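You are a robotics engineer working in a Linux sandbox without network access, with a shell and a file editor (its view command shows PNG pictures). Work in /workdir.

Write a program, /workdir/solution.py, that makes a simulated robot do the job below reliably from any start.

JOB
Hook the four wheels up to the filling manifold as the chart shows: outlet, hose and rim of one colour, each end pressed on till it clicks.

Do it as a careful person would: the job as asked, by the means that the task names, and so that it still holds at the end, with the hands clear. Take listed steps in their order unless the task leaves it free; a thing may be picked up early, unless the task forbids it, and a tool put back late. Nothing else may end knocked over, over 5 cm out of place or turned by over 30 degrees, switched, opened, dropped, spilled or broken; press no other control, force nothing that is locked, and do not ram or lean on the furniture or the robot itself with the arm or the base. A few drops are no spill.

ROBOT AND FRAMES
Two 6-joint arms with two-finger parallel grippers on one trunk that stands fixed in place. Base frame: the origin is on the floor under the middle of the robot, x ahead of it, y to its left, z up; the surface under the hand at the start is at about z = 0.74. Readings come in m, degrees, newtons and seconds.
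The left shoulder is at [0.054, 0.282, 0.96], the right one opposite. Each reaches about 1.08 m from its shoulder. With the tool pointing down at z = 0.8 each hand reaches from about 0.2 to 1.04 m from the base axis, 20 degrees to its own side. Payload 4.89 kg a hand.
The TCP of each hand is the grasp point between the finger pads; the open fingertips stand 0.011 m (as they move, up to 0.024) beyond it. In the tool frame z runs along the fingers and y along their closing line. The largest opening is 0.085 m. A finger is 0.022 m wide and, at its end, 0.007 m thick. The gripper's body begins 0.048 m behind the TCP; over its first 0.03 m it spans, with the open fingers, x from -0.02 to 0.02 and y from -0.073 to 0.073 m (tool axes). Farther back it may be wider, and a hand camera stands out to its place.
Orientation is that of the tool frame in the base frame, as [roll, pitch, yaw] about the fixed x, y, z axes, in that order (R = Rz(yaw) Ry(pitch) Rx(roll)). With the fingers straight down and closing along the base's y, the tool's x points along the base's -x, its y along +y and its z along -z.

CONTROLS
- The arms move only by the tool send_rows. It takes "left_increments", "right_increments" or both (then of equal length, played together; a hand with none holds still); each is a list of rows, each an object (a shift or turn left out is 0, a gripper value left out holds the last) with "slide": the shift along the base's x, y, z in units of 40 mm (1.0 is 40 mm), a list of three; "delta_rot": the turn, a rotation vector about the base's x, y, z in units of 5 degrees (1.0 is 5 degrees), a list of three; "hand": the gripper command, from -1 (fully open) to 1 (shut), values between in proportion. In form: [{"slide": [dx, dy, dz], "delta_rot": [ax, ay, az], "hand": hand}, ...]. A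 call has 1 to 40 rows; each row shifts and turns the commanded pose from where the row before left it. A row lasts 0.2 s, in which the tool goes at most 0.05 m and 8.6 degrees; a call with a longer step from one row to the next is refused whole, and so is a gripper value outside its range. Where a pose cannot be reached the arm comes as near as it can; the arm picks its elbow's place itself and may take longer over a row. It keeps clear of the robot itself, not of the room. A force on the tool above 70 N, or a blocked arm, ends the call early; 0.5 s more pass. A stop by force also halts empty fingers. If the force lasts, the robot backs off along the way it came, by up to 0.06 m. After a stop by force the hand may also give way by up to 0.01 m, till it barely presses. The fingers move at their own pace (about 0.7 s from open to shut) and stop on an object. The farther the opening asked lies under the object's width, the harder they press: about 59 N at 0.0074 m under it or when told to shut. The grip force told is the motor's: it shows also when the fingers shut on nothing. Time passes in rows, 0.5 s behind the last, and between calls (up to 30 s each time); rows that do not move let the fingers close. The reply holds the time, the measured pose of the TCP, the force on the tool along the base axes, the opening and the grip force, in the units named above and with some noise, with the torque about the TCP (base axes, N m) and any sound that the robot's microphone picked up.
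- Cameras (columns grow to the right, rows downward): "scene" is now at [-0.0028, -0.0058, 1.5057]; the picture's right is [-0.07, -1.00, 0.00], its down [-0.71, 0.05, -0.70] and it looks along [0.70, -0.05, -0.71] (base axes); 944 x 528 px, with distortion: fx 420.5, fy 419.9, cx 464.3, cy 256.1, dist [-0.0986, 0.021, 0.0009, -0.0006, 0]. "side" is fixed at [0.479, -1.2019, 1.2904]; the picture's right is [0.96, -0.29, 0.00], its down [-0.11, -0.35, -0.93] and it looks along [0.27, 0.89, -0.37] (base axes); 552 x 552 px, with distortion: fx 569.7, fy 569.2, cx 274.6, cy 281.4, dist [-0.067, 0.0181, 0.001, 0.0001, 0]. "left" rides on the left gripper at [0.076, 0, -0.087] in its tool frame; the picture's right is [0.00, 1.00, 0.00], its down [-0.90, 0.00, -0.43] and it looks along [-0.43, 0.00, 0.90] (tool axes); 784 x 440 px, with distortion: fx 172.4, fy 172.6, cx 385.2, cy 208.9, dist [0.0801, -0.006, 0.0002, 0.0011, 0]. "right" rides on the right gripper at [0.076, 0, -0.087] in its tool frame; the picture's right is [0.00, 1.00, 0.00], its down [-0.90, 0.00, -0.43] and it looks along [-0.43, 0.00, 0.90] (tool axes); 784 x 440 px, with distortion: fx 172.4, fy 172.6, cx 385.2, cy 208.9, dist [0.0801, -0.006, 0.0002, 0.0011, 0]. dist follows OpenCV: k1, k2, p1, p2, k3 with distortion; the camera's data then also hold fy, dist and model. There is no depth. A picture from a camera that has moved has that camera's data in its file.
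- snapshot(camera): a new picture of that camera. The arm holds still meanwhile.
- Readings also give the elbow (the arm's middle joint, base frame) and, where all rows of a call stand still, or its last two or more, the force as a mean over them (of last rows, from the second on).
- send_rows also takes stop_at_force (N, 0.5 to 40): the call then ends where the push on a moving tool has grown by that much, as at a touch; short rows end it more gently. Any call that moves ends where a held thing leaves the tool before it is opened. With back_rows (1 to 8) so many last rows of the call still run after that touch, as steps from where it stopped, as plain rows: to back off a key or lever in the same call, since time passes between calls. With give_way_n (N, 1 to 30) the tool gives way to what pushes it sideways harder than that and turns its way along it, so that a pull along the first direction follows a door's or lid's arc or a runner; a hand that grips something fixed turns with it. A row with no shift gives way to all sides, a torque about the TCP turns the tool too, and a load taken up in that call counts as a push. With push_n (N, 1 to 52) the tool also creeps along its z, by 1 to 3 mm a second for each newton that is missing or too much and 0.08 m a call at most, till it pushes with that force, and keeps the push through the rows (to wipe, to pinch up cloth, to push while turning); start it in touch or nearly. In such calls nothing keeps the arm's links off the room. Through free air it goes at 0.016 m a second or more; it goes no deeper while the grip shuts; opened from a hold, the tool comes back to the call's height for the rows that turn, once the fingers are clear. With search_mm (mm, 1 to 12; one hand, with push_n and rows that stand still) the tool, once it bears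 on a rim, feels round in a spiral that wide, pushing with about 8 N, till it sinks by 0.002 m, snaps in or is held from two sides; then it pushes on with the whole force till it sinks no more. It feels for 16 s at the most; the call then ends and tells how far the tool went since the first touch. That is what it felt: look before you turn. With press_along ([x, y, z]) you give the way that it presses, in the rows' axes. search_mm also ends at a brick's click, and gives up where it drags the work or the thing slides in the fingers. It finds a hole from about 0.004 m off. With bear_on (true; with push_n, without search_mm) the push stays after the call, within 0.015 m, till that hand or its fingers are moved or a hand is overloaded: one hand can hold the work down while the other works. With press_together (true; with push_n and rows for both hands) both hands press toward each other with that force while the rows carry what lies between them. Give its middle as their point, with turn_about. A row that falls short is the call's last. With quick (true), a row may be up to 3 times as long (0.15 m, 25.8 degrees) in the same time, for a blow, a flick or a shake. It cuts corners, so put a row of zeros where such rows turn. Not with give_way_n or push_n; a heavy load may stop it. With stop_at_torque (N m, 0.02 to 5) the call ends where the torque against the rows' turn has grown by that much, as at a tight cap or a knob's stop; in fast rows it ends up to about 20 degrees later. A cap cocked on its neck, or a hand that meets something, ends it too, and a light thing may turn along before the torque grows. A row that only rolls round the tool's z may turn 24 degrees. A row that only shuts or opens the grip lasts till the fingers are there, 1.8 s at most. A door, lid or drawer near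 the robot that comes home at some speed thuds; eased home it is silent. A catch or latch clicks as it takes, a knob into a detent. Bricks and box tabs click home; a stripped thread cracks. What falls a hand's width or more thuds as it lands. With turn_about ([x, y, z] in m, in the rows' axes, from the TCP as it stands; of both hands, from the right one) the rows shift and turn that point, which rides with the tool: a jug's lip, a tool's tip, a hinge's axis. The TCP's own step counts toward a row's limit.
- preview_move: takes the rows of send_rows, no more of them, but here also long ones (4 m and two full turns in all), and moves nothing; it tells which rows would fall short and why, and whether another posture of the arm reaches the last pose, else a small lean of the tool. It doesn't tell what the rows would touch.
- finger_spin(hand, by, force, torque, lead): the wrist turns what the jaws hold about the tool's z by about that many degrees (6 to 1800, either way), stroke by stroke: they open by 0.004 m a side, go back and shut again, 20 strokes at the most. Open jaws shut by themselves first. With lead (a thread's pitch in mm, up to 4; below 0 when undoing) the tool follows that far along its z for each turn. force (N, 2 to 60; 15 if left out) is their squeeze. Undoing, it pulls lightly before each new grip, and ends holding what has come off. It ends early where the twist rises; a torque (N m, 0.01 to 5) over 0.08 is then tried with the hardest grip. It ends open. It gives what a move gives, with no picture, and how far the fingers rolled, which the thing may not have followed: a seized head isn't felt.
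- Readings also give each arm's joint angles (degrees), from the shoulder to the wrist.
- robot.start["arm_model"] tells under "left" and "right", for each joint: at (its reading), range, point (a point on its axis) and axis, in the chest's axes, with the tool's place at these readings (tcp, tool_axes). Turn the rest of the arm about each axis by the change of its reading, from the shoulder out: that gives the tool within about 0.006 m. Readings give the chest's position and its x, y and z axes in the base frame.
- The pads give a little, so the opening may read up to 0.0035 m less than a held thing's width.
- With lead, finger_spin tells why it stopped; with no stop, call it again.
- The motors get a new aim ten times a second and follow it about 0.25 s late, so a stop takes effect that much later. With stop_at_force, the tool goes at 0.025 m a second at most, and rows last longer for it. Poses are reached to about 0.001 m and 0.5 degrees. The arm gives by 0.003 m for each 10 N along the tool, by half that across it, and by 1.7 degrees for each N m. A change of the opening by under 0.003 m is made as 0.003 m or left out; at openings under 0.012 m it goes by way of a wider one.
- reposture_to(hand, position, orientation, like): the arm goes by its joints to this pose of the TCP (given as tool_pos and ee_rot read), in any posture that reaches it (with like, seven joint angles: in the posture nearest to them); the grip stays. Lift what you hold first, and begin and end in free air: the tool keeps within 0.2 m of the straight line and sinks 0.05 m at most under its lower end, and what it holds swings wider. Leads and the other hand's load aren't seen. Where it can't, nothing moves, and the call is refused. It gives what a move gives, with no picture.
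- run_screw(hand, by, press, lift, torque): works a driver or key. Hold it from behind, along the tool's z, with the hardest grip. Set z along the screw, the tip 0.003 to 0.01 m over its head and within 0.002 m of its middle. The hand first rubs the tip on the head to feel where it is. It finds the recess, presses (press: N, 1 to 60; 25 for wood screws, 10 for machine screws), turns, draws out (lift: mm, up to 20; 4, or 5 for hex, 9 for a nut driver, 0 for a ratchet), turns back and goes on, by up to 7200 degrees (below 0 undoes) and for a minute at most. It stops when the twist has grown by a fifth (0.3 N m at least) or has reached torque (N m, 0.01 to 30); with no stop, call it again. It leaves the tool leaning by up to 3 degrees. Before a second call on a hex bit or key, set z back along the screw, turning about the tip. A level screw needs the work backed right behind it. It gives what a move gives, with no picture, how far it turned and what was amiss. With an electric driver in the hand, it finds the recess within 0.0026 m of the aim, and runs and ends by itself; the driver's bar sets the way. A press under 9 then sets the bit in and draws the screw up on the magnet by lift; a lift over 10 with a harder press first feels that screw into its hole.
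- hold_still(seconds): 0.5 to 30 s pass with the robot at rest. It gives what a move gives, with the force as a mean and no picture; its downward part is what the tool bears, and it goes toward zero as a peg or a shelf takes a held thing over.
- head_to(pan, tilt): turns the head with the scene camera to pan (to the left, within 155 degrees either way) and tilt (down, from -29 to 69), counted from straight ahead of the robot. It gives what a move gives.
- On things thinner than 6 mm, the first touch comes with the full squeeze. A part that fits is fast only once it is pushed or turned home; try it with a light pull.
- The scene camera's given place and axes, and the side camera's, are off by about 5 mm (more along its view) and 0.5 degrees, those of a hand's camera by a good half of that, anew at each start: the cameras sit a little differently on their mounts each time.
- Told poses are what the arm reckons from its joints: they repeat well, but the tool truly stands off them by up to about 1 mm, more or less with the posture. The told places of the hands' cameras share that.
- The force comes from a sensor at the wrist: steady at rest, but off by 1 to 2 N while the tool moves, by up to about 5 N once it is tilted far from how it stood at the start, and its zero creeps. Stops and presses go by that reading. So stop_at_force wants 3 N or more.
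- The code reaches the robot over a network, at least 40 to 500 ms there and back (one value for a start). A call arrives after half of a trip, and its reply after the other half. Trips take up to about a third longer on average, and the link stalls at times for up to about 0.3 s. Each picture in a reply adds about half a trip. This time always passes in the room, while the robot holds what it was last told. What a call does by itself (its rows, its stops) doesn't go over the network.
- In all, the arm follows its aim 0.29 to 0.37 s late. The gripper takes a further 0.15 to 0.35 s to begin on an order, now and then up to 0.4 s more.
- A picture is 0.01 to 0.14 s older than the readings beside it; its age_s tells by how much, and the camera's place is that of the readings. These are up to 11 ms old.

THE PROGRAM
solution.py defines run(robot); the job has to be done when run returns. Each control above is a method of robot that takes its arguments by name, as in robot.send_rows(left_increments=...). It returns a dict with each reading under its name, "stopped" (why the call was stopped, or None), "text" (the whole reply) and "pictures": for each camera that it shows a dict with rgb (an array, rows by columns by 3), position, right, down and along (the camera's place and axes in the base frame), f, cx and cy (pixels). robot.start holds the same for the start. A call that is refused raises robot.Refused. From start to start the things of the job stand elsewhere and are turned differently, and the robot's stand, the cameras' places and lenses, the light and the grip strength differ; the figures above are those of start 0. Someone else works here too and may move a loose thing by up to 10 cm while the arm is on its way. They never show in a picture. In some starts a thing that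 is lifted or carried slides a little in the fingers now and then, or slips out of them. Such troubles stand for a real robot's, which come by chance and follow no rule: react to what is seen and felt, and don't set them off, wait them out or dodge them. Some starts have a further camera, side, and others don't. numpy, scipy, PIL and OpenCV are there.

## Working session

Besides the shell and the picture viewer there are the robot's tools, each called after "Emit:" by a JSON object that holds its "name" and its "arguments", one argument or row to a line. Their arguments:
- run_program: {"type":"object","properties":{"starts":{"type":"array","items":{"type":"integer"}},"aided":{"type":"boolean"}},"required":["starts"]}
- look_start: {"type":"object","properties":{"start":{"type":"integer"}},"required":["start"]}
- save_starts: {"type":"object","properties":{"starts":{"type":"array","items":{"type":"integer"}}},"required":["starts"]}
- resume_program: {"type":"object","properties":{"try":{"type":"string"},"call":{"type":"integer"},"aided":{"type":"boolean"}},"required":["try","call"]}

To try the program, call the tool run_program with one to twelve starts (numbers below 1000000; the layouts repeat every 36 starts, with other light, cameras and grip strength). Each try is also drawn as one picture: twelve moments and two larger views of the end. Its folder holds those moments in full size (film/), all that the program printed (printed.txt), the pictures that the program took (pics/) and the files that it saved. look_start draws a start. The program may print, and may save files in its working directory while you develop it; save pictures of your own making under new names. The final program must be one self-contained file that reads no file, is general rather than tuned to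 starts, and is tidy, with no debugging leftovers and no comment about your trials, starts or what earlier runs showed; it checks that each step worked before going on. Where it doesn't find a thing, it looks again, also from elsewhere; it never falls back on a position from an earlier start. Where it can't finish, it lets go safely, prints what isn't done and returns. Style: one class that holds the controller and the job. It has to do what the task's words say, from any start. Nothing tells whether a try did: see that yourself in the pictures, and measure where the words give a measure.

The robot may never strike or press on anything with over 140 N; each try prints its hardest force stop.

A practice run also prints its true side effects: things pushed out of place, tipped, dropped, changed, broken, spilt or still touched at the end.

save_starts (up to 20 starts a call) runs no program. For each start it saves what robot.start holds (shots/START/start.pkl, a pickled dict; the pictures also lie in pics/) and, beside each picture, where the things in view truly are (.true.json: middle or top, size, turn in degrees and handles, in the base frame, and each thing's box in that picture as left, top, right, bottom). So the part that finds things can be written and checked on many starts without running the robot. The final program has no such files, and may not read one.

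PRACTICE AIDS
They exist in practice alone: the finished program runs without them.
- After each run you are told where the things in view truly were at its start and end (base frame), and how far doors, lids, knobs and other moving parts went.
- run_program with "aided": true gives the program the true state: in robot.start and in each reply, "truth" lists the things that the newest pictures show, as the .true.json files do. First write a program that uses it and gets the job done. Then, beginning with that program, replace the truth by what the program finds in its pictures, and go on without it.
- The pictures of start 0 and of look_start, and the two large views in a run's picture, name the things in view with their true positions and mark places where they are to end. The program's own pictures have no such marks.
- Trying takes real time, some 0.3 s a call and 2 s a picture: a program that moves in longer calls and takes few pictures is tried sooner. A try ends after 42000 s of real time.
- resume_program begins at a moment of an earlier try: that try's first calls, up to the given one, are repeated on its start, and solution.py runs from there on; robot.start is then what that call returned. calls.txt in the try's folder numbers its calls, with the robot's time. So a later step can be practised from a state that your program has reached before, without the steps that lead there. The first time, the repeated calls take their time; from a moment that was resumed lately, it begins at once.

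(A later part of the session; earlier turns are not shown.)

```bash
cd /workdir && cat src/f_job*
```

```text
# ---------------------------------------------------------------- the job

class WheelHookUp:
    """Drives the robot through the job: look over the table, put one hose end on, look again."""

    STATIONS = [((0.55, 0.22), 25), ((0.69, 0.14), 15), ((0.82, 0.22), -5), ((0.74, 0.45), 5)]
    FURTHER_STATIONS = [((0.82, 0.4), -10), ((0.77, 0.13), 0), ((0.62, 0.36), 25)]
    PARKING = ((0.52, 0.66), 0)
    MOST_STEPS = 30

    def __init__(self, robot):
        self.robot = robot
        self.reading = robot.start
        self.mounts = {}
        self.told_places = {}
        for hand in SIDE:
            picture = robot.start["pictures"][hand]
            self.told_places[hand] = (picture["position"] - self.pose(hand)[0]) @ tool_rotation(picture)
        self.scene = Record(manifold=None, wheels={}, sockets={}, on=set(), hoses={}, ends={})
        self.pressed = set()
        self.stuck = {}
        self.snaps = 0
        self.setbacks = Counter()
        self.random = np.random.default_rng(0)

    # ---- moving and feeling

    def pose(self, hand):
        return (np.array(self.reading[hand + "_tool_pos"]),
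                Rotation.from_euler("xyz", self.reading[hand + "_ee_rot"], degrees=True).as_matrix())

    def height(self, hand):
        return self.reading[hand + "_tool_pos"][2]

    def width(self, hand):
        return self.reading[hand + "_gripper_width"]

    def force(self, hand):
        return np.array(self.reading.get(hand + "_mean force", self.reading[hand + "_force"]))

    def force_at_rest(self, hand):
        self.send({hand: [{}] * 3})
        return self.force(hand)

    def send(self, rows, **options):
        """Plays rows, given by hand, and tells whether they ran to their end."""
        count = max(map(len, rows.values()))
        for first in range(0, count, 40):
            part = {hand + "_increments": (own + [{}] * (count - len(own)))[first:first + 40] for hand, own in rows.items()}
            self.reading = self.robot.send_rows(**part, **options)
            self.snaps += "snap" in self.reading["text"]
            if self.reading["stopped"]:
                return False
        return True

    def rows_to(self, hand, poses, step=ROW_SHIFT, opening=None):
        path = [self.pose(hand)]
        for pose in poses:
            path += between(hand, path[-1], pose, step)
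        rows = rows_through(path) + [{}]
        if opening is not None:
            rows[0]["hand"] = grip_value(opening)
        return rows

    def go(self, hand, *poses, step=ROW_SHIFT, opening=None, **options):
        return self.send({hand: self.rows_to(hand, poses, step, opening)}, **options)

    def shift(self, hand, offset):
        """Moves the hand's aim by a small offset, whatever it presses on."""
        count = 1 + int(np.linalg.norm(offset) / 0.005)
        return self.send({hand: [{"slide": (offset / count / 0.04).tolist()}] * count + [{}] * 3})

    def grip(self, hand, opening):
        self.send({hand: [{"hand": grip_value(opening)}]})

    def holds(self, plan):
        return abs(self.width(plan.hand) - (HOSE_WIDTH - 0.001 if plan.fit.kind == "hose" else GRIP_WIDTH + 0.001)) < 0.0028

    def travel_height(self):
        """A height for the hands that is clear of the arches of the hoses."""
        finished = [colour for colour in PAINT if all((colour, kind) in self.scene.on for kind in FITTING)]
        return TABLE + 0.28 + 0.08 * any(hose_length(self.scene, colour) == OUTER_HOSE for colour in finished)

    def aloft(self, hand, pose):
        return within_reach(hand, (at_height(pose[0], max(self.travel_height(), pose[0][2])), pose[1]))

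    def go_both(self, place, lean):
        """Takes the open hands to a place and its mirror image at travelling height."""
        poses = {hand: self.aloft(hand, (np.array([place[0], place[1] * side, 0]), leaning(0, lean))) for hand, side in SIDE.items()}
        self.send({hand: self.rows_to(hand, [pose], opening=OPEN) for hand, pose in poses.items()})

    def withdraw(self, hand):
        """Lifts the empty hand out of the work, slipping aside if a hose has caught on it, and takes it to its own side."""
        for limit, azimuth in product((5, 10), (180, 90 * SIDE[hand], -90 * SIDE[hand], 0)):
            if self.go(hand, self.aloft(hand, self.pose(hand)), stop_at_force=limit):
                break
            self.go(hand, moved(self.pose(hand), 0.03 * DOWN + 0.07 * level(azimuth)), stop_at_force=limit)
        self.go(hand, self.aloft(hand, (np.array([0.68, 0.22 * SIDE[hand], 0]), leaning(0, 15))))

    # ---- looking

    def picture(self, hand):
        return self.robot.snapshot(camera=hand)["pictures"][hand]

    def look(self, hand):
        return make_view(self.picture(hand), self.mounts[hand], self.told_places[hand], self.width(hand))

    def look_round(self, stations):
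        """The views of both hands from some stations, which shift a little once something has gone amiss."""
        pictures = {hand: [] for hand in SIDE}
        for place, lean in stations:
            aside = self.random.uniform((-0.05, -0.01), (0.01, 0.05)) if any(self.setbacks.values()) else 0
            self.go_both(np.array(place) + aside, lean)
            for hand in SIDE:
                pictures[hand].append(self.picture(hand))
        self.mounts = self.mounts or {hand: camera_mount(pictures[hand]) for hand in SIDE}
        return [make_view(picture, self.mounts[hand], self.told_places[hand], OPEN) for hand in SIDE for picture in pictures[hand]]

    def survey(self):
        """Looks over the table, from further places if anything is missing, and tells whether the sockets were found."""
        views = []
        for stations in (self.STATIONS, self.FURTHER_STATIONS):
            views += self.look_round(stations)
            found = self.find_sockets(views)
            if found and self.find_hoses(views):
                break
        self.go_both(*self.PARKING)
        return found

    def find_sockets(self, views):
        scene = self.scene
        for colour in PAINT:
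            wheel = find_wheel(views, colour)
            valve = None if wheel is None else find_valve(views, colour, wheel)
            if valve is None:
                return False
            scene.wheels[colour], scene.sockets[colour, "chuck"] = wheel, valve
        scene.manifold = scene.manifold or find_manifold(views, scene.wheels)
        if scene.manifold:
            scene.sockets.update({(colour, "plug"): top for colour, top in scene.manifold.outlets.items()})
        return scene.manifold is not None

    def find_hoses(self, views):
        """Traces the hoses and tells whether every end shows: on where it was pressed on, and loose otherwise."""
        scene = self.scene
        scene.on, scene.ends = {end for end in self.pressed if not is_bare(views, scene, *end)}, {}
        for colour in sorted(PAINT, key=lambda colour: colour == "yellow"):
            points, thickness = trace_hose(views, scene, colour)
            scene.hoses[colour] = thinned(points)
            scene.ends.update({(colour, fit.kind): fit for fit in find_fittings(views, scene, colour, points, thickness)})
        return scene.on == self.pressed and len(scene.on) + len(scene.ends) == len(ENDS)

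    # ---- handling a hose

    def take(self, plan):
        """Grips a hose end or a piece of hose and gives its pose in the tool, or None with the hand open again."""
        hand, fit, grasp = plan.hand, plan.fit, plan.grasp
        before = moved(grasp.pose, -APPROACH * grasp.inward)
        self.go(hand, self.aloft(hand, self.pose(hand)), self.aloft(hand, before), opening=grasp.opening)
        if self.go(hand, before, step=0.015) and self.go(hand, moved(grasp.pose, -0.022 * grasp.inward), stop_at_force=6):
            near = fit if fit.kind == "hose" else refit(self.look(hand), self.scene, fit)
            if near and np.linalg.norm(near.middle - fit.middle) < 0.006:
                offset = near.middle - fit.middle
                aim = moved(grasp.pose, (offset - grasp.inward * (offset @ grasp.inward)) * (1, 1, 0))
                self.go(hand, aim, step=0.004, stop_at_force=7)
                if np.linalg.norm(self.pose(hand)[0] - aim[0]) < 0.003:
                    self.grip(hand, 0.002 * (fit.kind == "hose"))
                    if self.holds(plan):
                        held = in_tool(self.pose(hand), near)
                        held.middle[1], held.axis = 0, unit(held.axis * (1, 0, 1))
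                        return held
                    self.grip(hand, grasp.opening)
        self.go(hand, before, step=0.015)
        return None

    def carry(self, plan, way_out=()):
        """Lifts what is held and brings it near its place, minding the pull of a hose that lies or is on."""
        hand = plan.hand
        tied = {} if anchor_of(self.scene, plan.fit.colour) is None else {"stop_at_force": 9}
        return (self.go(hand, *way_out, *plan.lift, stop_at_force=7) and self.holds(plan)
                and self.go(hand, *plan.carry, step=0.018, **tied) and self.holds(plan))

    def set_down(self, hand, pose):
        """Lowers what is held to a pose, or until it touches, and lets go of it."""
        self.go(hand, pose, stop_at_force=4)
        self.grip(hand, LET_GO)
        self.go(hand, moved(self.pose(hand), 0.04 * UP), step=0.01)

    def retrace(self, plan):
        """Takes what is held back along the way it came and lets go of it there."""
        way = [moved(plan.grasp.pose, -0.02 * plan.grasp.inward + 0.01 * UP)] + plan.lift + plan.carry
        passed = np.argmin([np.linalg.norm(pose[0] - self.pose(plan.hand)[0]) for pose in way])
        self.go(plan.hand, *way[:max(passed, 1)][::-1], stop_at_force=9)
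        self.set_down(plan.hand, moved(plan.grasp.pose, 0.003 * UP))

    def give_back(self, plan, held):
        """Lays a hose whose end did not go on out on the table again, or only opens the hand if the end is lost."""
        hand, scene, pose = plan.hand, self.scene, self.pose(plan.hand)
        if not self.holds(plan):
            self.grip(hand, LET_GO)
            return
        piece = Record(colour=plan.fit.colour, kind=plan.fit.kind, middle=placed(pose, held.middle), beyond=0.012)
        grasp = Record(pose=pose, held=held, slant=plan.grasp.slant, cost=0)
        back = cheapest(scene, laying_plans(scene, hand, piece, grasp, layings_of(scene, piece, plan.landing)))
        if back and self.carry(back):
            self.set_down(hand, back.goal)
        else:
            self.retrace(plan)

    def line_up(self, plan, held):
        """Looks at the held end and its socket from just over it. Gives the end's pose in the tool, or None."""
        hand, scene, colour, kind = plan.hand, self.scene, plan.fit.colour, plan.fit.kind
        azimuth, views = plan.seating.azimuth, []
        for aside in ((0.025, -0.025) if kind == "chuck" else (0,)):
            place = at_height(scene.sockets[colour, kind] + aside * level(azimuth + 90), CARRY - 0.01)
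            if not (self.go(hand, holding(held, place, azimuth), step=0.012) and self.holds(plan)):
                return None
            views.append(self.look(hand))
        if kind == "chuck" and not self.sight_valve(views, colour, level(azimuth)):
            return None
        return held_pose(views[-1], plan.fit, held)

    def sight_valve(self, views, colour, ahead):
        """Corrects a valve's place by close views, which tell little of its distance. False if its wheel has moved."""
        wheel = find_wheel(views, colour)
        valve = None if wheel is None else find_valve(views, colour, wheel)
        if valve is None:
            return False
        offset = valve - self.scene.sockets[colour, "chuck"]
        self.scene.sockets[colour, "chuck"] = valve - ahead * np.clip(offset @ ahead, -0.005, 0.005)
        if np.linalg.norm(offset) > 0.015:
            self.scene.wheels[colour] = wheel
            return False
        return True

    def press_on(self, plan, held):
        """Sets the held end into its socket, feeling for it if need be, and presses. Tells whether it went in."""
        hand, colour, kind = plan.hand, plan.fit.colour, plan.fit.kind
        position, rotation = holding(held, seated_middle(self.scene, colour, kind), plan.seating.azimuth)
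        tip = held.middle + FITTING[kind].tip * held.axis
        seat, mouth = position[2], (self.scene.sockets[colour, kind] - rotation @ tip)[2]
        if not (self.go(hand, (at_height(position, mouth + 0.03), rotation), step=0.012)
                and self.go(hand, (at_height(position, mouth + 0.004), rotation), stop_at_force=5)):
            return False
        free, snaps = self.force_at_rest(hand), self.snaps
        self.go(hand, (position + 0.002 * UP, rotation), step=0.002, stop_at_force=8)
        if self.height(hand) > mouth - 0.0016:
            self.send({hand: [{}] * 5}, push_n=10, search_mm=6, press_along=DOWN.tolist())
            self.send({hand: self.rows_to(hand, [(placed(self.pose(hand), tip) - rotation @ tip, rotation)]) + [{}] * 2})
        push = self.press_down(hand, free, snaps, seat, 15)
        if push > 15 and self.height(hand) < mouth - 0.001:
            self.press_down(hand, free, snaps, seat, 48)
            self.stuck[colour, kind] = plan.seating.azimuth
        elif self.snaps == snaps:
            self.ease_off(hand, free)
            self.go(hand, (at_height(self.pose(hand)[0], mouth + 0.03), rotation), step=0.003, stop_at_force=5)
            return False
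        if self.snaps > snaps:
            self.stuck.pop((colour, kind), None)
        self.pressed.add((colour, kind))
        self.ease_off(hand, free)
        return True

    def press_down(self, hand, free, snaps, seat, limit):
        """Presses ever harder, with no force sideways, until firmly past a snap, to a limit, or past the seat.

        The force on the free tool and the snaps heard so far are given. Gives the last push.
        """
        for _ in range(25):
            load = self.force(hand) - free
            if load[2] > (min(limit, 24) if self.snaps > snaps else limit) or self.height(hand) < seat - 0.003:
                break
            self.shift(hand, 0.003 * DOWN + 0.0002 * load * (1, 1, 0))
        return load[2]

    def ease_off(self, hand, free):
        for _ in range(6):
            load = self.force(hand) - free
            if np.linalg.norm(load) < 3:
                break
            self.shift(hand, load * (0.0002, 0.0002, 0.0005))

    def leave(self, plan):
        """Lets go of a seated end and backs out from under its hose."""
        hand, back = plan.hand, -level(plan.seating.azimuth)
        self.grip(hand, LET_GO)
        pose = self.pose(hand)
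        self.go(hand, moved(pose, 0.04 * back + 0.015 * UP), moved(pose, 0.07 * back + 0.08 * UP), stop_at_force=8)

    # ---- the job

    def luck(self, task):
        """A source of random extra costs, so that a task that went amiss is tried in another way."""
        return lambda: self.random.uniform(0, min(self.setbacks[task], 3))

    def next_plan(self):
        """What to do next: hoses are finished one by one, the inner ones first; one that lies badly is laid anew."""
        scene, ranks = self.scene, {}
        for end, azimuth in self.stuck.items():
            plan = end in scene.on and self.setbacks[end] < 5 and reseat_plan(scene, *end, azimuth, self.luck(end))
            if plan:
                return plan
        unfinished = [colour for colour in PAINT if any((colour, kind) not in scene.on for kind in FITTING)]
        inner = [colour for colour in unfinished if hose_length(scene, colour) == INNER_HOSE]
        for colour in unfinished:
            rank = -30 if anchor_of(scene, colour) is not None else 0 if colour in inner else 12
            ranks.update({end: rank for end in scene.ends if end[0] == colour})
            ranks[colour, "hose"] = -15 if rank > 0 and inner and astray(scene, colour) else rank + 4.5
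        best = Record(rank=np.inf, plan=None)
        for rank, task in sorted((rank + self.setbacks[task] * (2 + self.setbacks[task]), task) for task, rank in ranks.items()):
            if rank < best.rank:
                plan = (press_plan(scene, scene.ends[task], self.luck(task)) if task in scene.ends
                        else shift_plan(scene, task[0], self.luck(task)))
                if plan and rank + plan.cost < best.rank:
                    best = Record(rank=rank + plan.cost, plan=plan)
        return best.plan

    def lay_anew(self, plan):
        """Takes a hose by a piece and lays it out straight. As no end is put on by that, it tells False."""
        if self.take(plan):
            if self.carry(plan, [moved(plan.grasp.pose, -0.03 * plan.grasp.inward + 0.01 * UP)]):
                self.set_down(plan.hand, plan.goal)
            elif self.holds(plan):
                self.retrace(plan)
        return False

    def put_on(self, plan):
        """Takes a hose end and presses it on. Tells whether it went into its socket."""
        held = self.take(plan)
        if not held:
            return False
        if not self.carry(plan, [moved(plan.grasp.pose, -0.03 * plan.grasp.inward + 0.01 * UP)]):
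            if self.holds(plan):
                self.retrace(plan)
            return False
        for _ in range(2):
            seen = self.line_up(plan, held)
            if not seen:
                break
            held = seen
            if self.press_on(plan, held):
                self.leave(plan)
                return True
        self.give_back(plan, held)
        return False

    def take_ferrule(self, plan):
        """Closes the pads on a standing end's ferrule, going higher or lower if they meet its grip or its hose."""
        for _ in range(3):
            self.grip(plan.hand, 0.002)
            too_wide = self.width(plan.hand) - FERRULE_WIDTH
            if abs(too_wide) < 0.0025:
                return True
            self.grip(plan.hand, LET_GO)
            self.shift(plan.hand, 0.003 * np.sign(too_wide) * UP)
        return False

    def reseat(self, plan):
        """Grips an end that is stuck short of its snap by its ferrule and presses harder. Tells whether it snapped."""
        hand, end, seated = plan.hand, (plan.fit.colour, plan.fit.kind), plan.seating.way[0]
        pose, snaps = moved(seated, 0.005 * UP), self.snaps
        before = moved(pose, 0.01 * UP - APPROACH * level(plan.seating.azimuth))
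        self.stuck[end] = plan.seating.azimuth
        self.go(hand, self.aloft(hand, before), opening=plan.opening)
        if self.go(hand, before, pose, stop_at_force=6):
            free = self.force_at_rest(hand)
            if self.take_ferrule(plan):
                self.press_down(hand, free, snaps, seated[0][2], 58)
                self.ease_off(hand, free)
            self.leave(plan)
        if self.snaps > snaps:
            del self.stuck[end]
        return end not in self.stuck

    def step(self, plan):
        """Carries a plan out and takes the hand away empty."""
        hand, task = plan.hand, (plan.fit.colour, plan.fit.kind)
        action = self.reseat if task in self.scene.on else self.put_on if task in ENDS else self.lay_anew
        try:
            self.setbacks[task] += not action(plan)
        except self.robot.Refused as refusal:
            print("A move was refused:", refusal)
            self.setbacks[task] += 1
            if 0.004 < self.width(hand) < LET_GO - 0.01:
                self.set_down(hand, (at_height(self.pose(hand)[0], TABLE + 0.04), self.pose(hand)[1]))
        if self.width(hand) < LET_GO - 0.01:
            self.grip(hand, LET_GO)
        self.withdraw(hand)

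    def missing(self):
        return [end for end in ENDS if end not in self.scene.on or end in self.stuck]

    def work(self):
        """Looks and acts by turns until every end is on, or until nothing more can be found to do."""
        for steps_left in range(self.MOST_STEPS, -1, -1):
            found = self.survey()
            if not self.missing():
                return
            plan = found and steps_left and self.next_plan()
            self.setbacks["survey"] = 0 if plan else self.setbacks["survey"] + 1
            if plan:
                self.step(plan)
            elif self.setbacks["survey"] > 5:
                break
        print("Not done: these hose ends are not clicked on: " + ", ".join(" ".join(end) for end in self.missing()))


def run(robot):
    WheelHookUp(robot).work()
```

```bash
cd /workdir && cat src/b_vision* src/c_find.py src/c_find2.py
```

```text
# ---------------------------------------------------------------- pictures

def lens_of(picture):
    return Record(f=picture["f"], fy=picture.get("fy", picture["f"]), cx=picture["cx"], cy=picture["cy"],
                  dist=np.array(picture.get("dist", np.zeros(5)), float))


def pixels_of(lens, local):
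    """Pixels of points given in a camera's own axes; points outside its field land far off."""
    depth = np.maximum(local[..., 2], 1e-4)
    x, y = local[..., 0] / depth, local[..., 1] / depth
    r2 = x * x + y * y
    k1, k2, p1, p2, k3 = lens.dist
    gain = 1 + r2 * (k1 + r2 * (k2 + r2 * k3))
    uv = np.stack([lens.f * (x * gain + 2 * p1 * x * y + p2 * (r2 + 2 * x * x)) + lens.cx,
                   lens.fy * (y * gain + p1 * (r2 + 2 * y * y) + 2 * p2 * x * y) + lens.cy], -1)
    wide = r2 > 8
    uv[wide] = np.stack([x[wide], y[wide]], -1) / np.sqrt(r2[wide])[:, None] * 700 + (lens.cx, lens.cy)
    return uv


def project(view, points):
    return pixels_of(view.lens, (np.atleast_2d(points) - view.place) @ view.axes.T)


def rays_of(view, uv):
    lens = view.lens
    matrix = np.array([[lens.f, 0, lens.cx], [0, lens.fy, lens.cy], [0, 0, 1]])
    flat = cv2.undistortPointsIter(np.asarray(uv, float).reshape(-1, 1, 2), matrix, lens.dist, None, None,
                                   (3, 30, 1e-8)).reshape(-1, 2)
    return np.column_stack([flat, np.ones(len(flat))]) @ view.axes


def sample(image, uv):
    """The image between its pixels; zero outside."""
    flat = uv.reshape(-1, 2)
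    return map_coordinates(image, [flat[:, 1], flat[:, 0]], order=1).reshape(uv.shape[:-1])


def outline_mask(shape, outlines, grow=0):
    """The pixels inside the convex hulls of some sets of image points."""
    mask = np.zeros(shape, np.uint8)
    for uv in outlines:
        cv2.fillConvexPoly(mask, cv2.convexHull(np.round(uv * 8).astype(np.int32)), 1, shift=3)
    return cv2.dilate(mask, np.ones((2 * grow + 1, 2 * grow + 1), np.uint8)).astype(bool)


def paint_maps(rgb):
    """How much of each paint every pixel shows, and its brightness, after balancing the grey."""
    rgb = rgb.astype(np.float32)
    some = rgb[::4, ::4].reshape(-1, 3)
    grey = some[(some.max(1) < 245) & (some.min(1) > 60) & (np.ptp(some, axis=1) < 0.25 * some.max(1))]
    if len(grey) > 100:
        rgb /= np.median(grey / grey.mean(1, keepdims=True), 0)
    red, green, blue = np.moveaxis(rgb, 2, 0)
    value = rgb.max(2)
    u, v = (red - (green + blue) / 2) / (value + 15), 0.866 * (green - blue) / (value + 15)
    maps = {}
    for colour, (hue, slope, chroma) in PAINT.items():
        pure = np.array(cv2.cvtColor(np.float32([[[hue, 1, 1]]]), cv2.COLOR_HSV2RGB)[0, 0], float)
        cos, sin = unit([pure[0] - (pure[1] + pure[2]) / 2, 0.866 * (pure[1] - pure[2])])
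        along, off = u * cos + v * sin, v * cos - u * sin
        share = np.clip((along - 0.07) / (0.88 * chroma - 0.07), 0, 1) * np.clip((value - 20) / 45, 0, 1)
        maps[colour] = (share * np.exp(-(off / (0.025 + slope * np.abs(along))) ** 4)).astype(np.float32)
    return maps, value / 255


def camera_mount(pictures):
    """Where a hand camera truly sits (place and axes in the tool frame), from the open gripper's outline."""
    lens = lens_of(pictures[0])
    along = np.linspace(0, 1, 7)[None, :, None]
    half = GRIPPER_EDGES[:, None, 0] * (1 - along) + GRIPPER_EDGES[:, None, 1] * along
    edges = np.concatenate([half, half[:, ::-1] * (1, -1, 1)])

    def mount(x):
        return Record(place=CAMERA_PLACE + x[3:6], axes=Rotation.from_rotvec(x[:3]).as_matrix() @ CAMERA_AXES, lens=lens)

    x = np.zeros(7)
    run = np.gradient(project(mount(x), edges), axis=1)
    normal = np.stack([run[..., 1], -run[..., 0]], -1) / np.linalg.norm(run, axis=-1, keepdims=True)
    greys = [picture["rgb"].max(2) / 255.0 for picture in pictures]
    for reach in (13, 5, 3):
        steps = np.arange(-reach, reach + 0.1, 0.25)
        start = project(mount(x), edges)
        lines = start[..., None, :] + steps[:, None] * normal[..., None, :]
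        rise = np.array([gaussian_filter1d(sample(grey, lines), 3, order=1, mode="nearest") for grey in greys])
        weight = np.clip(rise.max(-1) / 0.025 - 0.3, 0, 1)
        peak = np.clip(rise - 0.6 * rise.max(-1, keepdims=True), 0, None) + 1e-12
        peak *= np.abs(steps - steps[rise.argmax(-1)][..., None]) < 2
        found = peak @ steps / peak.sum(-1)

        def misfit(x):
            """The last parameter is how far blur moves all edges outward."""
            off = ((project(mount(x), edges) - start) * normal).sum(-1) + x[6] - found
            return np.r_[(weight * off).ravel() / np.sqrt(len(greys)), x[:3] / 0.001, x[3:6] / 0.01, x[6]]

        x = least_squares(misfit, x, loss="soft_l1", f_scale=reach / 8, x_scale=[0.003] * 6 + [1]).x
    return mount(x)


def tool_rotation(picture):
    return np.array([picture["right"], picture["down"], picture["along"]], float).T @ CAMERA_AXES


def make_view(picture, mount, told_place, opening):
    """A hand camera's picture with its true pose, its paint maps and what the gripper leaves open."""
    rotation = tool_rotation(picture)
    position = picture["position"] - rotation @ told_place
    view = Record(lens=mount.lens, place=position + rotation @ mount.place, axes=mount.axes @ rotation.T,
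                  tool=(position, rotation))
    view.paint, view.value = paint_maps(picture["rgb"])
    blocks = [project(mount, block_points(block, 0.02)) for block in gripper_blocks(opening)[:-2]]
    view.open = (~outline_mask(view.value.shape, blocks, 1)).astype(np.float32)
    view.open[:2] = view.open[-2:] = view.open[:, :2] = view.open[:, -2:] = 0
    return view


def patch_around(view, points, images, weight):
    """The pixels around some points of a view: where they are, what the images show there, their weights."""
    uv = project(view, points)
    size = np.ptp(uv, axis=0).max()
    if size > 400:
        return None
    inside = outline_mask(weight.shape, [uv], int(3 + 0.08 * size)) & (weight > 0)
    stride = 1 + int(np.sqrt(inside.sum() / 2500))
    rows, columns = np.nonzero(inside[::stride, ::stride])
    rows, columns = rows * stride, columns * stride
    if len(rows) < 40:
        return None
    shown = np.column_stack([image[rows, columns] for image in images])
    return Record(view=view, uv=np.column_stack([columns, rows]).astype(np.float32), weight=weight[rows, columns],
                  shown=shown, ground=np.zeros_like(shown), blur=1.6 + 0.7 * stride)


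def paint_over(patch, solids):
    """What a patch would show of convex solids, each (points, values), the farthest drawn first."""
    drawn = patch.ground
    for points, values in sorted(solids, key=lambda solid: -np.linalg.norm(solid[0].mean(0) - patch.view.place)):
        hull = cv2.convexHull(project(patch.view, points).astype(np.float32))[:, 0].astype(float)
        run = np.roll(hull, -1, 0) - hull
        normal = np.column_stack([run[:, 1], -run[:, 0]]) / (np.linalg.norm(run, axis=1)[:, None] + 1e-9)
        outside = (normal @ patch.uv.T - (normal * hull).sum(1)[:, None]).max(0)
        cover = np.clip(0.5 - outside / patch.blur, 0, 1)[:, None]
        drawn = drawn + cover * (np.asarray(values) - drawn)
    return drawn


def misfit_of(solids, patches):
    """The share, 0 to 1, of what is drawn or shown in which solids and patches differ, in all but the worst patches."""
    shares = []
    for patch in patches:
        drawn = paint_over(patch, solids)
        wrong = (np.clip(np.abs(drawn - patch.shown) - 0.2, 0, 0.6) / 0.6).max(1) @ patch.weight
        total = (np.maximum(drawn, patch.shown) - patch.ground).max(1) @ patch.weight
        shares.append((wrong + 5) / (total + 5))
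    return np.mean(sorted(shares)[:len(shares) - len(shares) // 3])


def fit_solids(solids_at, patches, spread, rounds=12):
    """Fits solids to patches. Gives the parameters (zero at first, likely within spread) and the misfit."""
    spread = np.asarray(spread, float)

    def residuals(x):
        solids = solids_at(x)
        parts = [((paint_over(patch, solids) - patch.shown) * patch.weight[:, None]).ravel() for patch in patches]
        return np.concatenate(parts + [0.5 * x / spread])

    x, steps = np.zeros(len(spread)), np.where(spread < 0.01, 0.0002, 0.01)
    for _ in range(rounds):
        now = residuals(x)
        slopes = np.column_stack([residuals(x + step) - now for step in np.diag(steps)])
        trust = 1 / np.sqrt(1 + (now / 0.4) ** 2)
        trust[-len(x):] = 1
        move = np.linalg.solve(slopes.T @ (slopes * trust[:, None]), -slopes.T @ (now * trust))
        x = x + steps * move / max(1, np.abs(move).max() / 15)
        if np.abs(move).max() < 0.3:
            break
    return x, misfit_of(solids_at(x), patches)


# ---------------------------------------------------------------- finding the work

def seen_at(views, images, points):
    """The mean of one image for each view at some points, over the views that show them."""
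    total, count = 0, 0.2
    for view, image in zip(views, images):
        uv = project(view, points)
        weight = sample(view.open, uv)
        total, count = total + weight * sample(image, uv), count + weight
    return total / count


def table_grid(z, step):
    return np.stack(np.meshgrid(np.arange(0.45, 1.25, step), np.arange(-0.8, 0.8, step), [z], indexing="ij"), -1)[:, :, 0]


def ring_mean(image, step, inner, outer):
    span = np.arange(-int(outer / step), int(outer / step) + 1) * step
    distance = np.hypot(*np.meshgrid(span, span))
    ring = ((distance >= inner) & (distance <= outer)).astype(float)
    return cv2.filter2D(image, -1, ring / ring.sum())


def darkness(view, colour):
    return np.clip((0.42 - view.value) / 0.2, 0, 1) * (1 - view.paint[colour])


def find_wheel(views, colour):
    """The middle of the rim of this colour: a painted disc inside a dark tyre."""
    step = 0.003
    grid = table_grid(RIM_TOP, step)
    paint = seen_at(views, [view.paint[colour] for view in views], grid)
    dark = seen_at(views, [darkness(view, colour) for view in views], grid)
    score = ring_mean(paint, step, 0.04, RIM_RADIUS) * ring_mean(dark, step, RIM_RADIUS + 0.001, 0.075)
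    if score.max() < 0.2:
        return None
    best = grid[np.unravel_index(score.argmax(), score.shape)]
    weight = np.clip(score - 0.9 * score.max(), 0, None) * (np.linalg.norm(grid - best, axis=-1) < 0.02)
    return np.tensordot(weight, grid, 2) / weight.sum()


def rim_mask(view, wheel, radius, grow=0):
    return outline_mask(view.value.shape, [project(view, cone(wheel, UP, 0, 0, radius))], grow)


def find_valve(views, colour, wheel):
    """The top of a wheel's valve, from its black stem against the rim."""
    dark = [darkness(view, colour) for view in views]
    inside = [view.open * rim_mask(view, wheel, RIM_RADIUS - 0.004) for view in views]
    places = np.array([wheel + radius * level(angle) for angle in range(0, 360, 3)
                       for radius in VALVE_OFFSET + np.array([-0.003, 0, 0.003])])
    stems = places[:, None] + np.linspace(-0.015, 0.022, 8)[:, None] * UP
    score = seen_at(views, [image * mask for image, mask in zip(dark, inside)], stems).mean(1)
    start = at_height(places[score.argmax()], VALVE_TOP)

    def solids(x):
        top = start + (x[0], x[1], 0)
        return [(cone(top, DOWN, 0.011, STEM_LENGTH, 0.005, 0.0062), [1])]

    patches = [patch_around(view, solids((0, 0))[0][0], [image], mask) for view, image, mask in zip(views, dark, inside)]
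    patches = [patch for patch in patches if patch]
    if len(patches) < 2:
        return None
    x, misfit = fit_solids(solids, patches, [0.004, 0.004])
    return start + (x[0], x[1], 0) if misfit < 0.8 else None


def outlet_solids(top):
    """An outlet's brass mouth and nut and its painted sleeve, with their values as (paint, brass)."""
    return [(cone(top, DOWN, 0, 0.002, 0.0085), (0, 1)), (cone(top, DOWN, 0.002, 0.016, 0.012), (1, 0)),
            (cone(top, DOWN, 0.016, 0.028, 0.0095), (0, 1))]


def find_manifold(views, wheels):
    """The middle and the direction of the row of outlets, and the top of the outlet of each colour."""
    step = 0.003
    grid = table_grid(OUTLET_TOP - 0.008, step)
    maps = []
    for colour in PAINT:
        paint = seen_at(views, [view.paint[colour] for view in views], grid)
        paint[np.linalg.norm(grid - wheels[colour], axis=-1) < TYRE_RADIUS] = 0
        maps.append(ring_mean(paint, step, 0.008, 0.013) - ring_mean(paint, step, 0.02, 0.028))
    slots = (np.arange(4) - 1.5) * OUTLET_PITCH
    best = Record(score=0.8)
    for yaw in range(0, 180, 2):
        moved = [[np.roll(image, -np.round(slot * level(yaw)[:2] / step).astype(int), (0, 1)) for image in maps]
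                 for slot in slots]
        cell = np.unravel_index(np.sum([np.max(slot, 0) for slot in moved], 0).argmax(), maps[0].shape)
        for order in permutations(range(4)):
            score = sum(moved[slot][colour][cell] for colour, slot in enumerate(order))
            if score > best.score:
                best = Record(score=score, middle=at_height(grid[cell], OUTLET_TOP), yaw=yaw, slots=slots[list(order)])
    if best.score <= 0.8:
        return None

    def tops(x):
        return best.middle + (x[0], x[1], 0) + best.slots[:, None] * level(best.yaw + np.degrees(x[2]))

    def solids(x):
        channel = dict(zip(PAINT, np.eye(4)))
        return [(points, paint * channel[colour] + brass * channel["yellow"])
                for colour, top in zip(PAINT, tops(x)) for points, (paint, brass) in outlet_solids(top)]

    patches = [patch_around(view, np.vstack([points for points, _ in outlet_solids(top)]), view.paint.values(), view.open)
               for view in views for top in tops(np.zeros(3))]
    x, _ = fit_solids(solids, [patch for patch in patches if patch], [0.004, 0.004, 0.06])
    along = level(best.yaw + np.degrees(x[2]))
    return Record(middle=tops(x).mean(0), along=along, front=np.cross(UP, along), outlets=dict(zip(PAINT, tops(x))))


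def clearance(scene, points):
    """How far points lie outside the wheels, the valves, the manifold and the hose ends that are on."""
    def outside(sideways, top):
        above = points[..., 2] - top
        return np.hypot(np.maximum(sideways, 0), np.maximum(above, 0)) + np.minimum(np.maximum(sideways, above), 0)

    def post(place, radius, top):
        return outside(np.hypot(points[..., 0] - place[0], points[..., 1] - place[1]) - radius, top)

    manifold = scene.manifold
    along = np.abs((points - manifold.middle) @ manifold.along)
    before = (points - manifold.middle) @ manifold.front
    gaps = [outside(np.maximum(along - 0.102, np.abs(before) - 0.018), TABLE + 0.04),
            outside(np.maximum(along - 0.117, np.abs(before) - 0.026), TABLE + 0.007),
            outside(np.maximum(along - 0.008, np.abs(before + 0.033) - 0.033), TABLE + 0.032)]
    for colour in PAINT:
        gaps += [post(scene.wheels[colour], TYRE_RADIUS, TYRE_TOP), post(scene.sockets[colour, "chuck"], 0.0065, VALVE_TOP),
                 post(scene.sockets[colour, "plug"], 0.012, OUTLET_TOP)]
    for colour, kind in scene.on:
        gaps.append(post(scene.sockets[colour, kind], 0.0105, FITTING[kind].seated + 0.035))
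    return np.min(gaps, 0)


def other_end(kind):
    return "chuck" if kind == "plug" else "plug"


def seated_middle(scene, colour, kind):
    return at_height(scene.sockets[colour, kind], FITTING[kind].seated)


def hose_pixels(view, scene, colour):
    """Where a view can show a hose of this colour: not where fixed things have the same colour."""
    fixed = [cone(scene.wheels[colour], UP, 0, 0, RIM_RADIUS + 0.003)]
    fixed += [cone(top, DOWN, 0, 0.03, 0.013) for (paint, kind), top in scene.sockets.items()
              if kind == "plug" and colour in (paint, "yellow")]
    if colour == "yellow":
        fixed.append(cone(at_height(scene.manifold.middle, TABLE + 0.022), scene.manifold.front, -0.016, -0.036, 0.011))
    return view.open * ~outline_mask(view.value.shape, [project(view, points) for points in fixed], 1)


def trace_hose(views, scene, colour):
    """Points where the views agree on this colour, and how thick the painted thing is at each."""
    masks = [hose_pixels(view, scene, colour) for view in views]
    paints = [view.paint[colour] * mask for view, mask in zip(views, masks)]
    radii = [cv2.distanceTransform((paint > 0.5).astype(np.uint8), cv2.DIST_L2, 5) for paint in paints]
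    near = [cv2.GaussianBlur(paint, (0, 0), 1.0) for paint in paints]
    heights = TABLE + np.arange(0.004, 0.27, 0.002)
    points, thickness = [np.zeros((0, 3))], [np.zeros(0)]
    for view, radius in zip(views, radii):
        ridge = (radius > 0) & (radius >= cv2.dilate(radius, np.ones((3, 3), np.uint8)) - 0.5)
        rows, columns = np.nonzero(ridge)
        _, some = np.unique(rows // 3 * 1000 + columns // 3, return_index=True)
        if not len(some):
            continue
        rays = rays_of(view, np.column_stack([columns[some], rows[some]]))
        rays = rays[rays[:, 2] < -0.35 * np.linalg.norm(rays, axis=1)]
        line = view.place + rays[:, None] * ((heights - view.place[2]) / rays[:, 2:])[..., None]
        shown = seen = width = 0
        for other, mask, paint, size in zip(views, masks, near, radii):
            uv = project(other, line)
            depth = (line - other.place) @ other.axes[2]
            stretch = 1 + other.lens.dist[0] * np.minimum(((line - other.place) ** 2).sum(-1) / depth ** 2 - 1, 4)
            hit = np.minimum(sample(paint, uv) / 0.8, 1)
            shown, seen = shown + hit, seen + sample(mask, uv)
            width = width + hit * (sample(size, uv) - 0.5) * depth / other.lens.f / stretch
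        width = width / (shown + 1e-6)
        score = shown / (seen + 1) - 0.3 * (heights - TABLE) + 10 * np.minimum(width, 0.008)
        score[:, :4] += 0.08
        offset = line - scene.manifold.middle
        score[(np.abs(offset @ scene.manifold.front + 0.04) > 0.35) | (np.abs(offset @ scene.manifold.along) > 0.65)] = 0
        score[clearance(scene, line) < -0.025] = 0
        best = np.arange(len(line)), score.argmax(1)
        sure = (score[best] > 0.6) & (shown[best] > 1.7)
        points.append(line[best][sure])
        thickness.append(2 * width[best][sure])
    points, thickness = np.vstack(points), np.concatenate(thickness)
    dense = cKDTree(points).query_ball_point(points, 0.008, return_length=True) >= 4
    seats = [top for socket, top in scene.sockets.items() if socket in scene.on and socket[0] == colour]
    borne = np.any([points[:, 2] < TABLE + 0.13] + [np.linalg.norm(points - top, axis=1) < 0.26 for top in seats], 0)
    return points[dense & borne], thickness[dense & borne]


def thinned(points):
    """One point for each small cell, without those that stand alone or in small specks."""
    if not len(points):
        return points
    points = points[np.unique(np.round(points / 0.005), axis=0, return_index=True)[1]]
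    _, groups = connected_components(np.linalg.norm(points[:, None] - points, axis=-1) < 0.015, directed=False)
    return points[np.bincount(groups)[groups] >= 6]


def fitting_solids(colour, kind, middle, axis):
    """A hose end's parts, with their values as (its paint, brass)."""
    yellow = int(colour == "yellow")
    values = {"paint": (1, yellow), "brass": (0.7 * yellow, 0.7), "steel": (0, 0)}
    return [(cone(middle, axis, start, end, radius), values[material]) for start, end, radius, material in FITTING[kind].parts]


def fitting_patches(views, scene, colour, middle, axis=None):
    """The pixels around a hose end in each view, without those in which other things may hide it."""
    outline = middle + 0.03 * DIRECTIONS[::7] if axis is None else cone(middle, axis, -0.026, 0.028, 0.013)
    patches = []
    for view in views:
        patch = patch_around(view, outline, [view.paint[colour], view.paint["yellow"]], hose_pixels(view, scene, colour))
        if patch:
            rays = rays_of(view, patch.uv)
            rays /= np.linalg.norm(rays, axis=1)[:, None]
            ranges = np.linalg.norm(middle - view.place) - np.arange(0.015, 0.1, 0.008)
            patch.weight = patch.weight * (clearance(scene, view.place + rays[:, None] * ranges[:, None]).min(1) > -0.001)
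            if colour != "yellow":
                patch.ground[:, 1] = patch.shown[:, 1]
            if patch.weight.mean() > 0.3:
                patches.append(patch)
    return patches


def rest_height(kind, axis):
    """How high the middle of a hose end lies when the end touches the table."""
    return TABLE + max(radius * np.hypot(*axis[:2]) - along * axis[2]
                       for *ends, radius, _ in FITTING[kind].parts[2:] for along in ends)


def fit_fitting(patches, colour, kind, middle, axis, spread=(0.006, 0.006, 0.006, 0.5, 0.5), toward=None, resting=False):
    """The pose of a hose end near a guess, free or resting on the table.

    The spread is along it, up (or toward a given side), sideways, and for its turns up and sideways.
    """
    up, sideways = across(axis) if toward is None else frame(axis, toward).T[:2]

    def pose(x):
        place, way = middle + x[:3] @ [axis, up, sideways], unit(axis + x[3:] @ [up, sideways])
        return at_height(place, rest_height(kind, way)) if resting else place, way

    x, misfit = fit_solids(lambda x: fitting_solids(colour, kind, *pose(x)), patches, spread)
    return Record(colour=colour, kind=kind, middle=pose(x)[0], axis=pose(x)[1], misfit=misfit)


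def rested(patches, fit):
    """A hose end is taken to rest on the table, and to lie flat, where that fits about as well."""
    gap = fit.middle[2] - rest_height(fit.kind, fit.axis)
    if 0.002 < abs(gap) < 0.01:
        resting = fit_fitting(patches, fit.colour, fit.kind, fit.middle, fit.axis, resting=True)
        fit = resting if gap < 0 or resting.misfit < fit.misfit + 0.03 else fit
    if gap < 0.01 and abs(fit.axis[2]) < 0.35:
        flat = fit_fitting(patches, fit.colour, fit.kind, fit.middle, unit(fit.axis * (1, 1, 0)),
                           (0.004, 1e-6, 0.004, 1e-5, 0.3), resting=True)
        if flat.misfit < fit.misfit + (0.1 if fit.axis[2] > 0 else 0.02) or abs(fit.axis[2]) < 0.07:
            return flat
    return fit


def best_fit(fits):
    return min(fits, key=lambda fit: fit.misfit)


def settled(patches, fit):
    """A hose end fitted anew after each view is allowed its own small error of aim."""
    solids = fitting_solids(fit.colour, fit.kind, fit.middle, fit.axis)
    for patch in patches:
        sight = fit.middle - patch.view.place
        aside = np.array(across(unit(sight)))
        x, _ = fit_solids(lambda x: [(points + x @ aside, values) for points, values in solids], [patch], [0.001, 0.001], 3)
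        x = x / max(1, np.linalg.norm(x) / (0.006 * np.linalg.norm(sight)))
        patch.uv = patch.uv + project(patch.view, fit.middle) - project(patch.view, fit.middle + x @ aside)
    return fit_fitting(patches, fit.colour, fit.kind, fit.middle, fit.axis)


def likely_axes(views, scene, colour, middle):
    """Some directions in which a hose end about a place may point, from where paint shows behind it."""
    tails = middle + DIRECTIONS[:, None] * np.array([-0.05, -0.04, -0.033, -0.028, -0.008, 0.008, 0.03])[:, None]
    paint = seen_at(views, [view.paint[colour] * hose_pixels(view, scene, colour) for view in views], tails)
    score = paint @ [0.4, 0.6, 0.8, 0.6, 0.5, 0.5, -0.5]
    score[middle[2] - 0.02 * np.abs(DIRECTIONS[:, 2]) < TABLE - 0.002] -= 1
    axes = []
    while len(axes) < 8:
        axes.append(DIRECTIONS[score.argmax()])
        score[DIRECTIONS @ axes[-1] > 0.9] = -9
    return axes


def fittings_near(views, scene, colour, middle, kinds):
    """The hose ends of some kinds that fit well about a place, whichever way they point."""
    views = sorted(views, key=lambda view: np.linalg.norm(view.place - middle))
    first, *axes = likely_axes(views, scene, colour, middle)
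    around, fits = fitting_patches(views, scene, colour, middle)[:4], []
    for kind in kinds if len(around) > 1 else ():
        axes.sort(key=lambda axis: misfit_of(fitting_solids(colour, kind, middle, axis), around))
        rough = best_fit(fit_fitting(around, colour, kind, middle, axis) for axis in [first] + axes[:2])
        if (colour, kind) == ("yellow", "chuck"):
            rough = best_fit([rough, fit_fitting(around, colour, kind, rough.middle - 0.008 * rough.axis, rough.axis)])
        patches = fitting_patches(views, scene, colour, rough.middle, rough.axis)[:7]
        patches.sort(key=lambda patch: misfit_of(fitting_solids(colour, kind, rough.middle, rough.axis), [patch]))
        if len(patches) > 1 and rough.misfit < GOOD_FIT + 0.2:
            clear = patches[:len(patches) - len(patches) // 4]
            fit = rested(clear, settled(clear, fit_fitting(clear, colour, kind, rough.middle, rough.axis)))
            fit.misfit = misfit_of(fitting_solids(colour, kind, fit.middle, fit.axis), patches)
            fits.append(fit)
    return [fit for fit in fits if fit.misfit < GOOD_FIT]


def find_fittings(views, scene, colour, points, thickness):
    """The loose ends of a hose, from the thick places among its points, the low ones first."""
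    thick = (thickness > 0.0095) & (thickness < 0.026) & (clearance(scene, points) > -0.02)
    for socket, top in scene.sockets.items():
        thick &= np.linalg.norm(points - top - 0.015 * UP * (socket in scene.on), axis=1) > 0.02
    if colour == "yellow":
        for (paint, _), fit in scene.ends.items():
            thick &= (np.linalg.norm(points - fit.middle - 0.017 * fit.axis, axis=1) > 0.012) | (paint == colour)
    points = points[thick]
    weights = (thickness[thick] - 0.0085) ** 2 * np.where(points[:, 2] < TABLE + 0.035, 1, 0.05)
    kinds, fits, best = [kind for kind in FITTING if (colour, kind) not in scene.on], [], []
    for _ in range(8):
        if len(points) < 2 or sum(fit.misfit < GOOD_FIT - 0.1 for fit in best) == len(kinds):
            break
        near = np.linalg.norm(points[:, None] - points, axis=-1) < 0.012
        group = near[(near @ weights).argmax()]
        middle = np.average(points[group], 0, weights[group])
        rest = np.linalg.norm(points - middle, axis=1) > 0.024
        points, weights = points[rest], weights[rest]
        fits += fittings_near(views, scene, colour, middle, kinds)
        pairs = [pair for pair in permutations(fits, 2)
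                 if pair[0].kind != pair[1].kind and np.linalg.norm(pair[0].middle - pair[1].middle) > 0.018]
        best = min([[fit] for fit in fits] + pairs, default=[],
                   key=lambda choice: sum(fit.misfit - GOOD_FIT for fit in choice))
    return best


def refit(view, scene, fit):
    """A hose end fitted anew in one close view, which leaves its depth and slope; None if it is gone or the other end."""
    toward = view.place - fit.middle if abs(fit.axis[2]) > 0.4 else None
    for _ in range(2):
        patches = fitting_patches([view], scene, fit.colour, fit.middle, fit.axis)
        if not patches:
            return None
        fit = fit_fitting(patches, fit.colour, fit.kind, fit.middle, fit.axis, (0.003, 0.0001, 0.003, 0.003, 0.1), toward)
    other = fitting_solids(fit.colour, other_end(fit.kind), fit.middle, fit.axis)
    return fit if fit.misfit < min(GOOD_FIT + 0.1, misfit_of(other, patches) + 0.03) else None


def held_pose(view, fit, held):
    """Where a hose end has slid to between the fingers, in the tool frame; None if it does not show there."""
    position, rotation = view.tool

    def solids(slide):
        middle = position + rotation @ (held.middle + slide * held.axis)
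        return fitting_solids(fit.colour, fit.kind, middle, rotation @ held.axis)

    in_shade = [np.minimum(2.5 * view.paint[colour], 1) for colour in (fit.colour, "yellow")]
    patch = patch_around(view, np.vstack([points for slide in (-0.008, 0.008) for points, _ in solids(slide)]),
                         in_shade, view.open)
    if not patch:
        return None
    if fit.colour != "yellow":
        patch.ground[:, 1] = patch.shown[:, 1]
    rough = min(np.linspace(-0.012, 0.012, 13), key=lambda slide: misfit_of(solids(slide), [patch]))
    x, misfit = fit_solids(lambda x: solids(rough + x[0]), [patch], [0.003])
    return Record(middle=held.middle + (rough + x[0]) * held.axis, axis=held.axis) if misfit < 0.72 else None


def is_bare(views, scene, colour, kind):
    """Whether the views show a socket without the coloured grip that would stand on it."""
    points, balance = seated_middle(scene, colour, kind) + np.array([[0], [0.005]]) * UP, 0
    for view in views:
        uv = project(view, points)
        paint = {name: np.minimum(2 * sample(image, uv), 1) for name, image in view.paint.items()}
        bare = np.maximum(1 - sum(paint.values()), 0)
        balance += np.mean(sample(hose_pixels(view, scene, colour), uv) * (bare - paint[colour]))
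    return balance > 0.75
```

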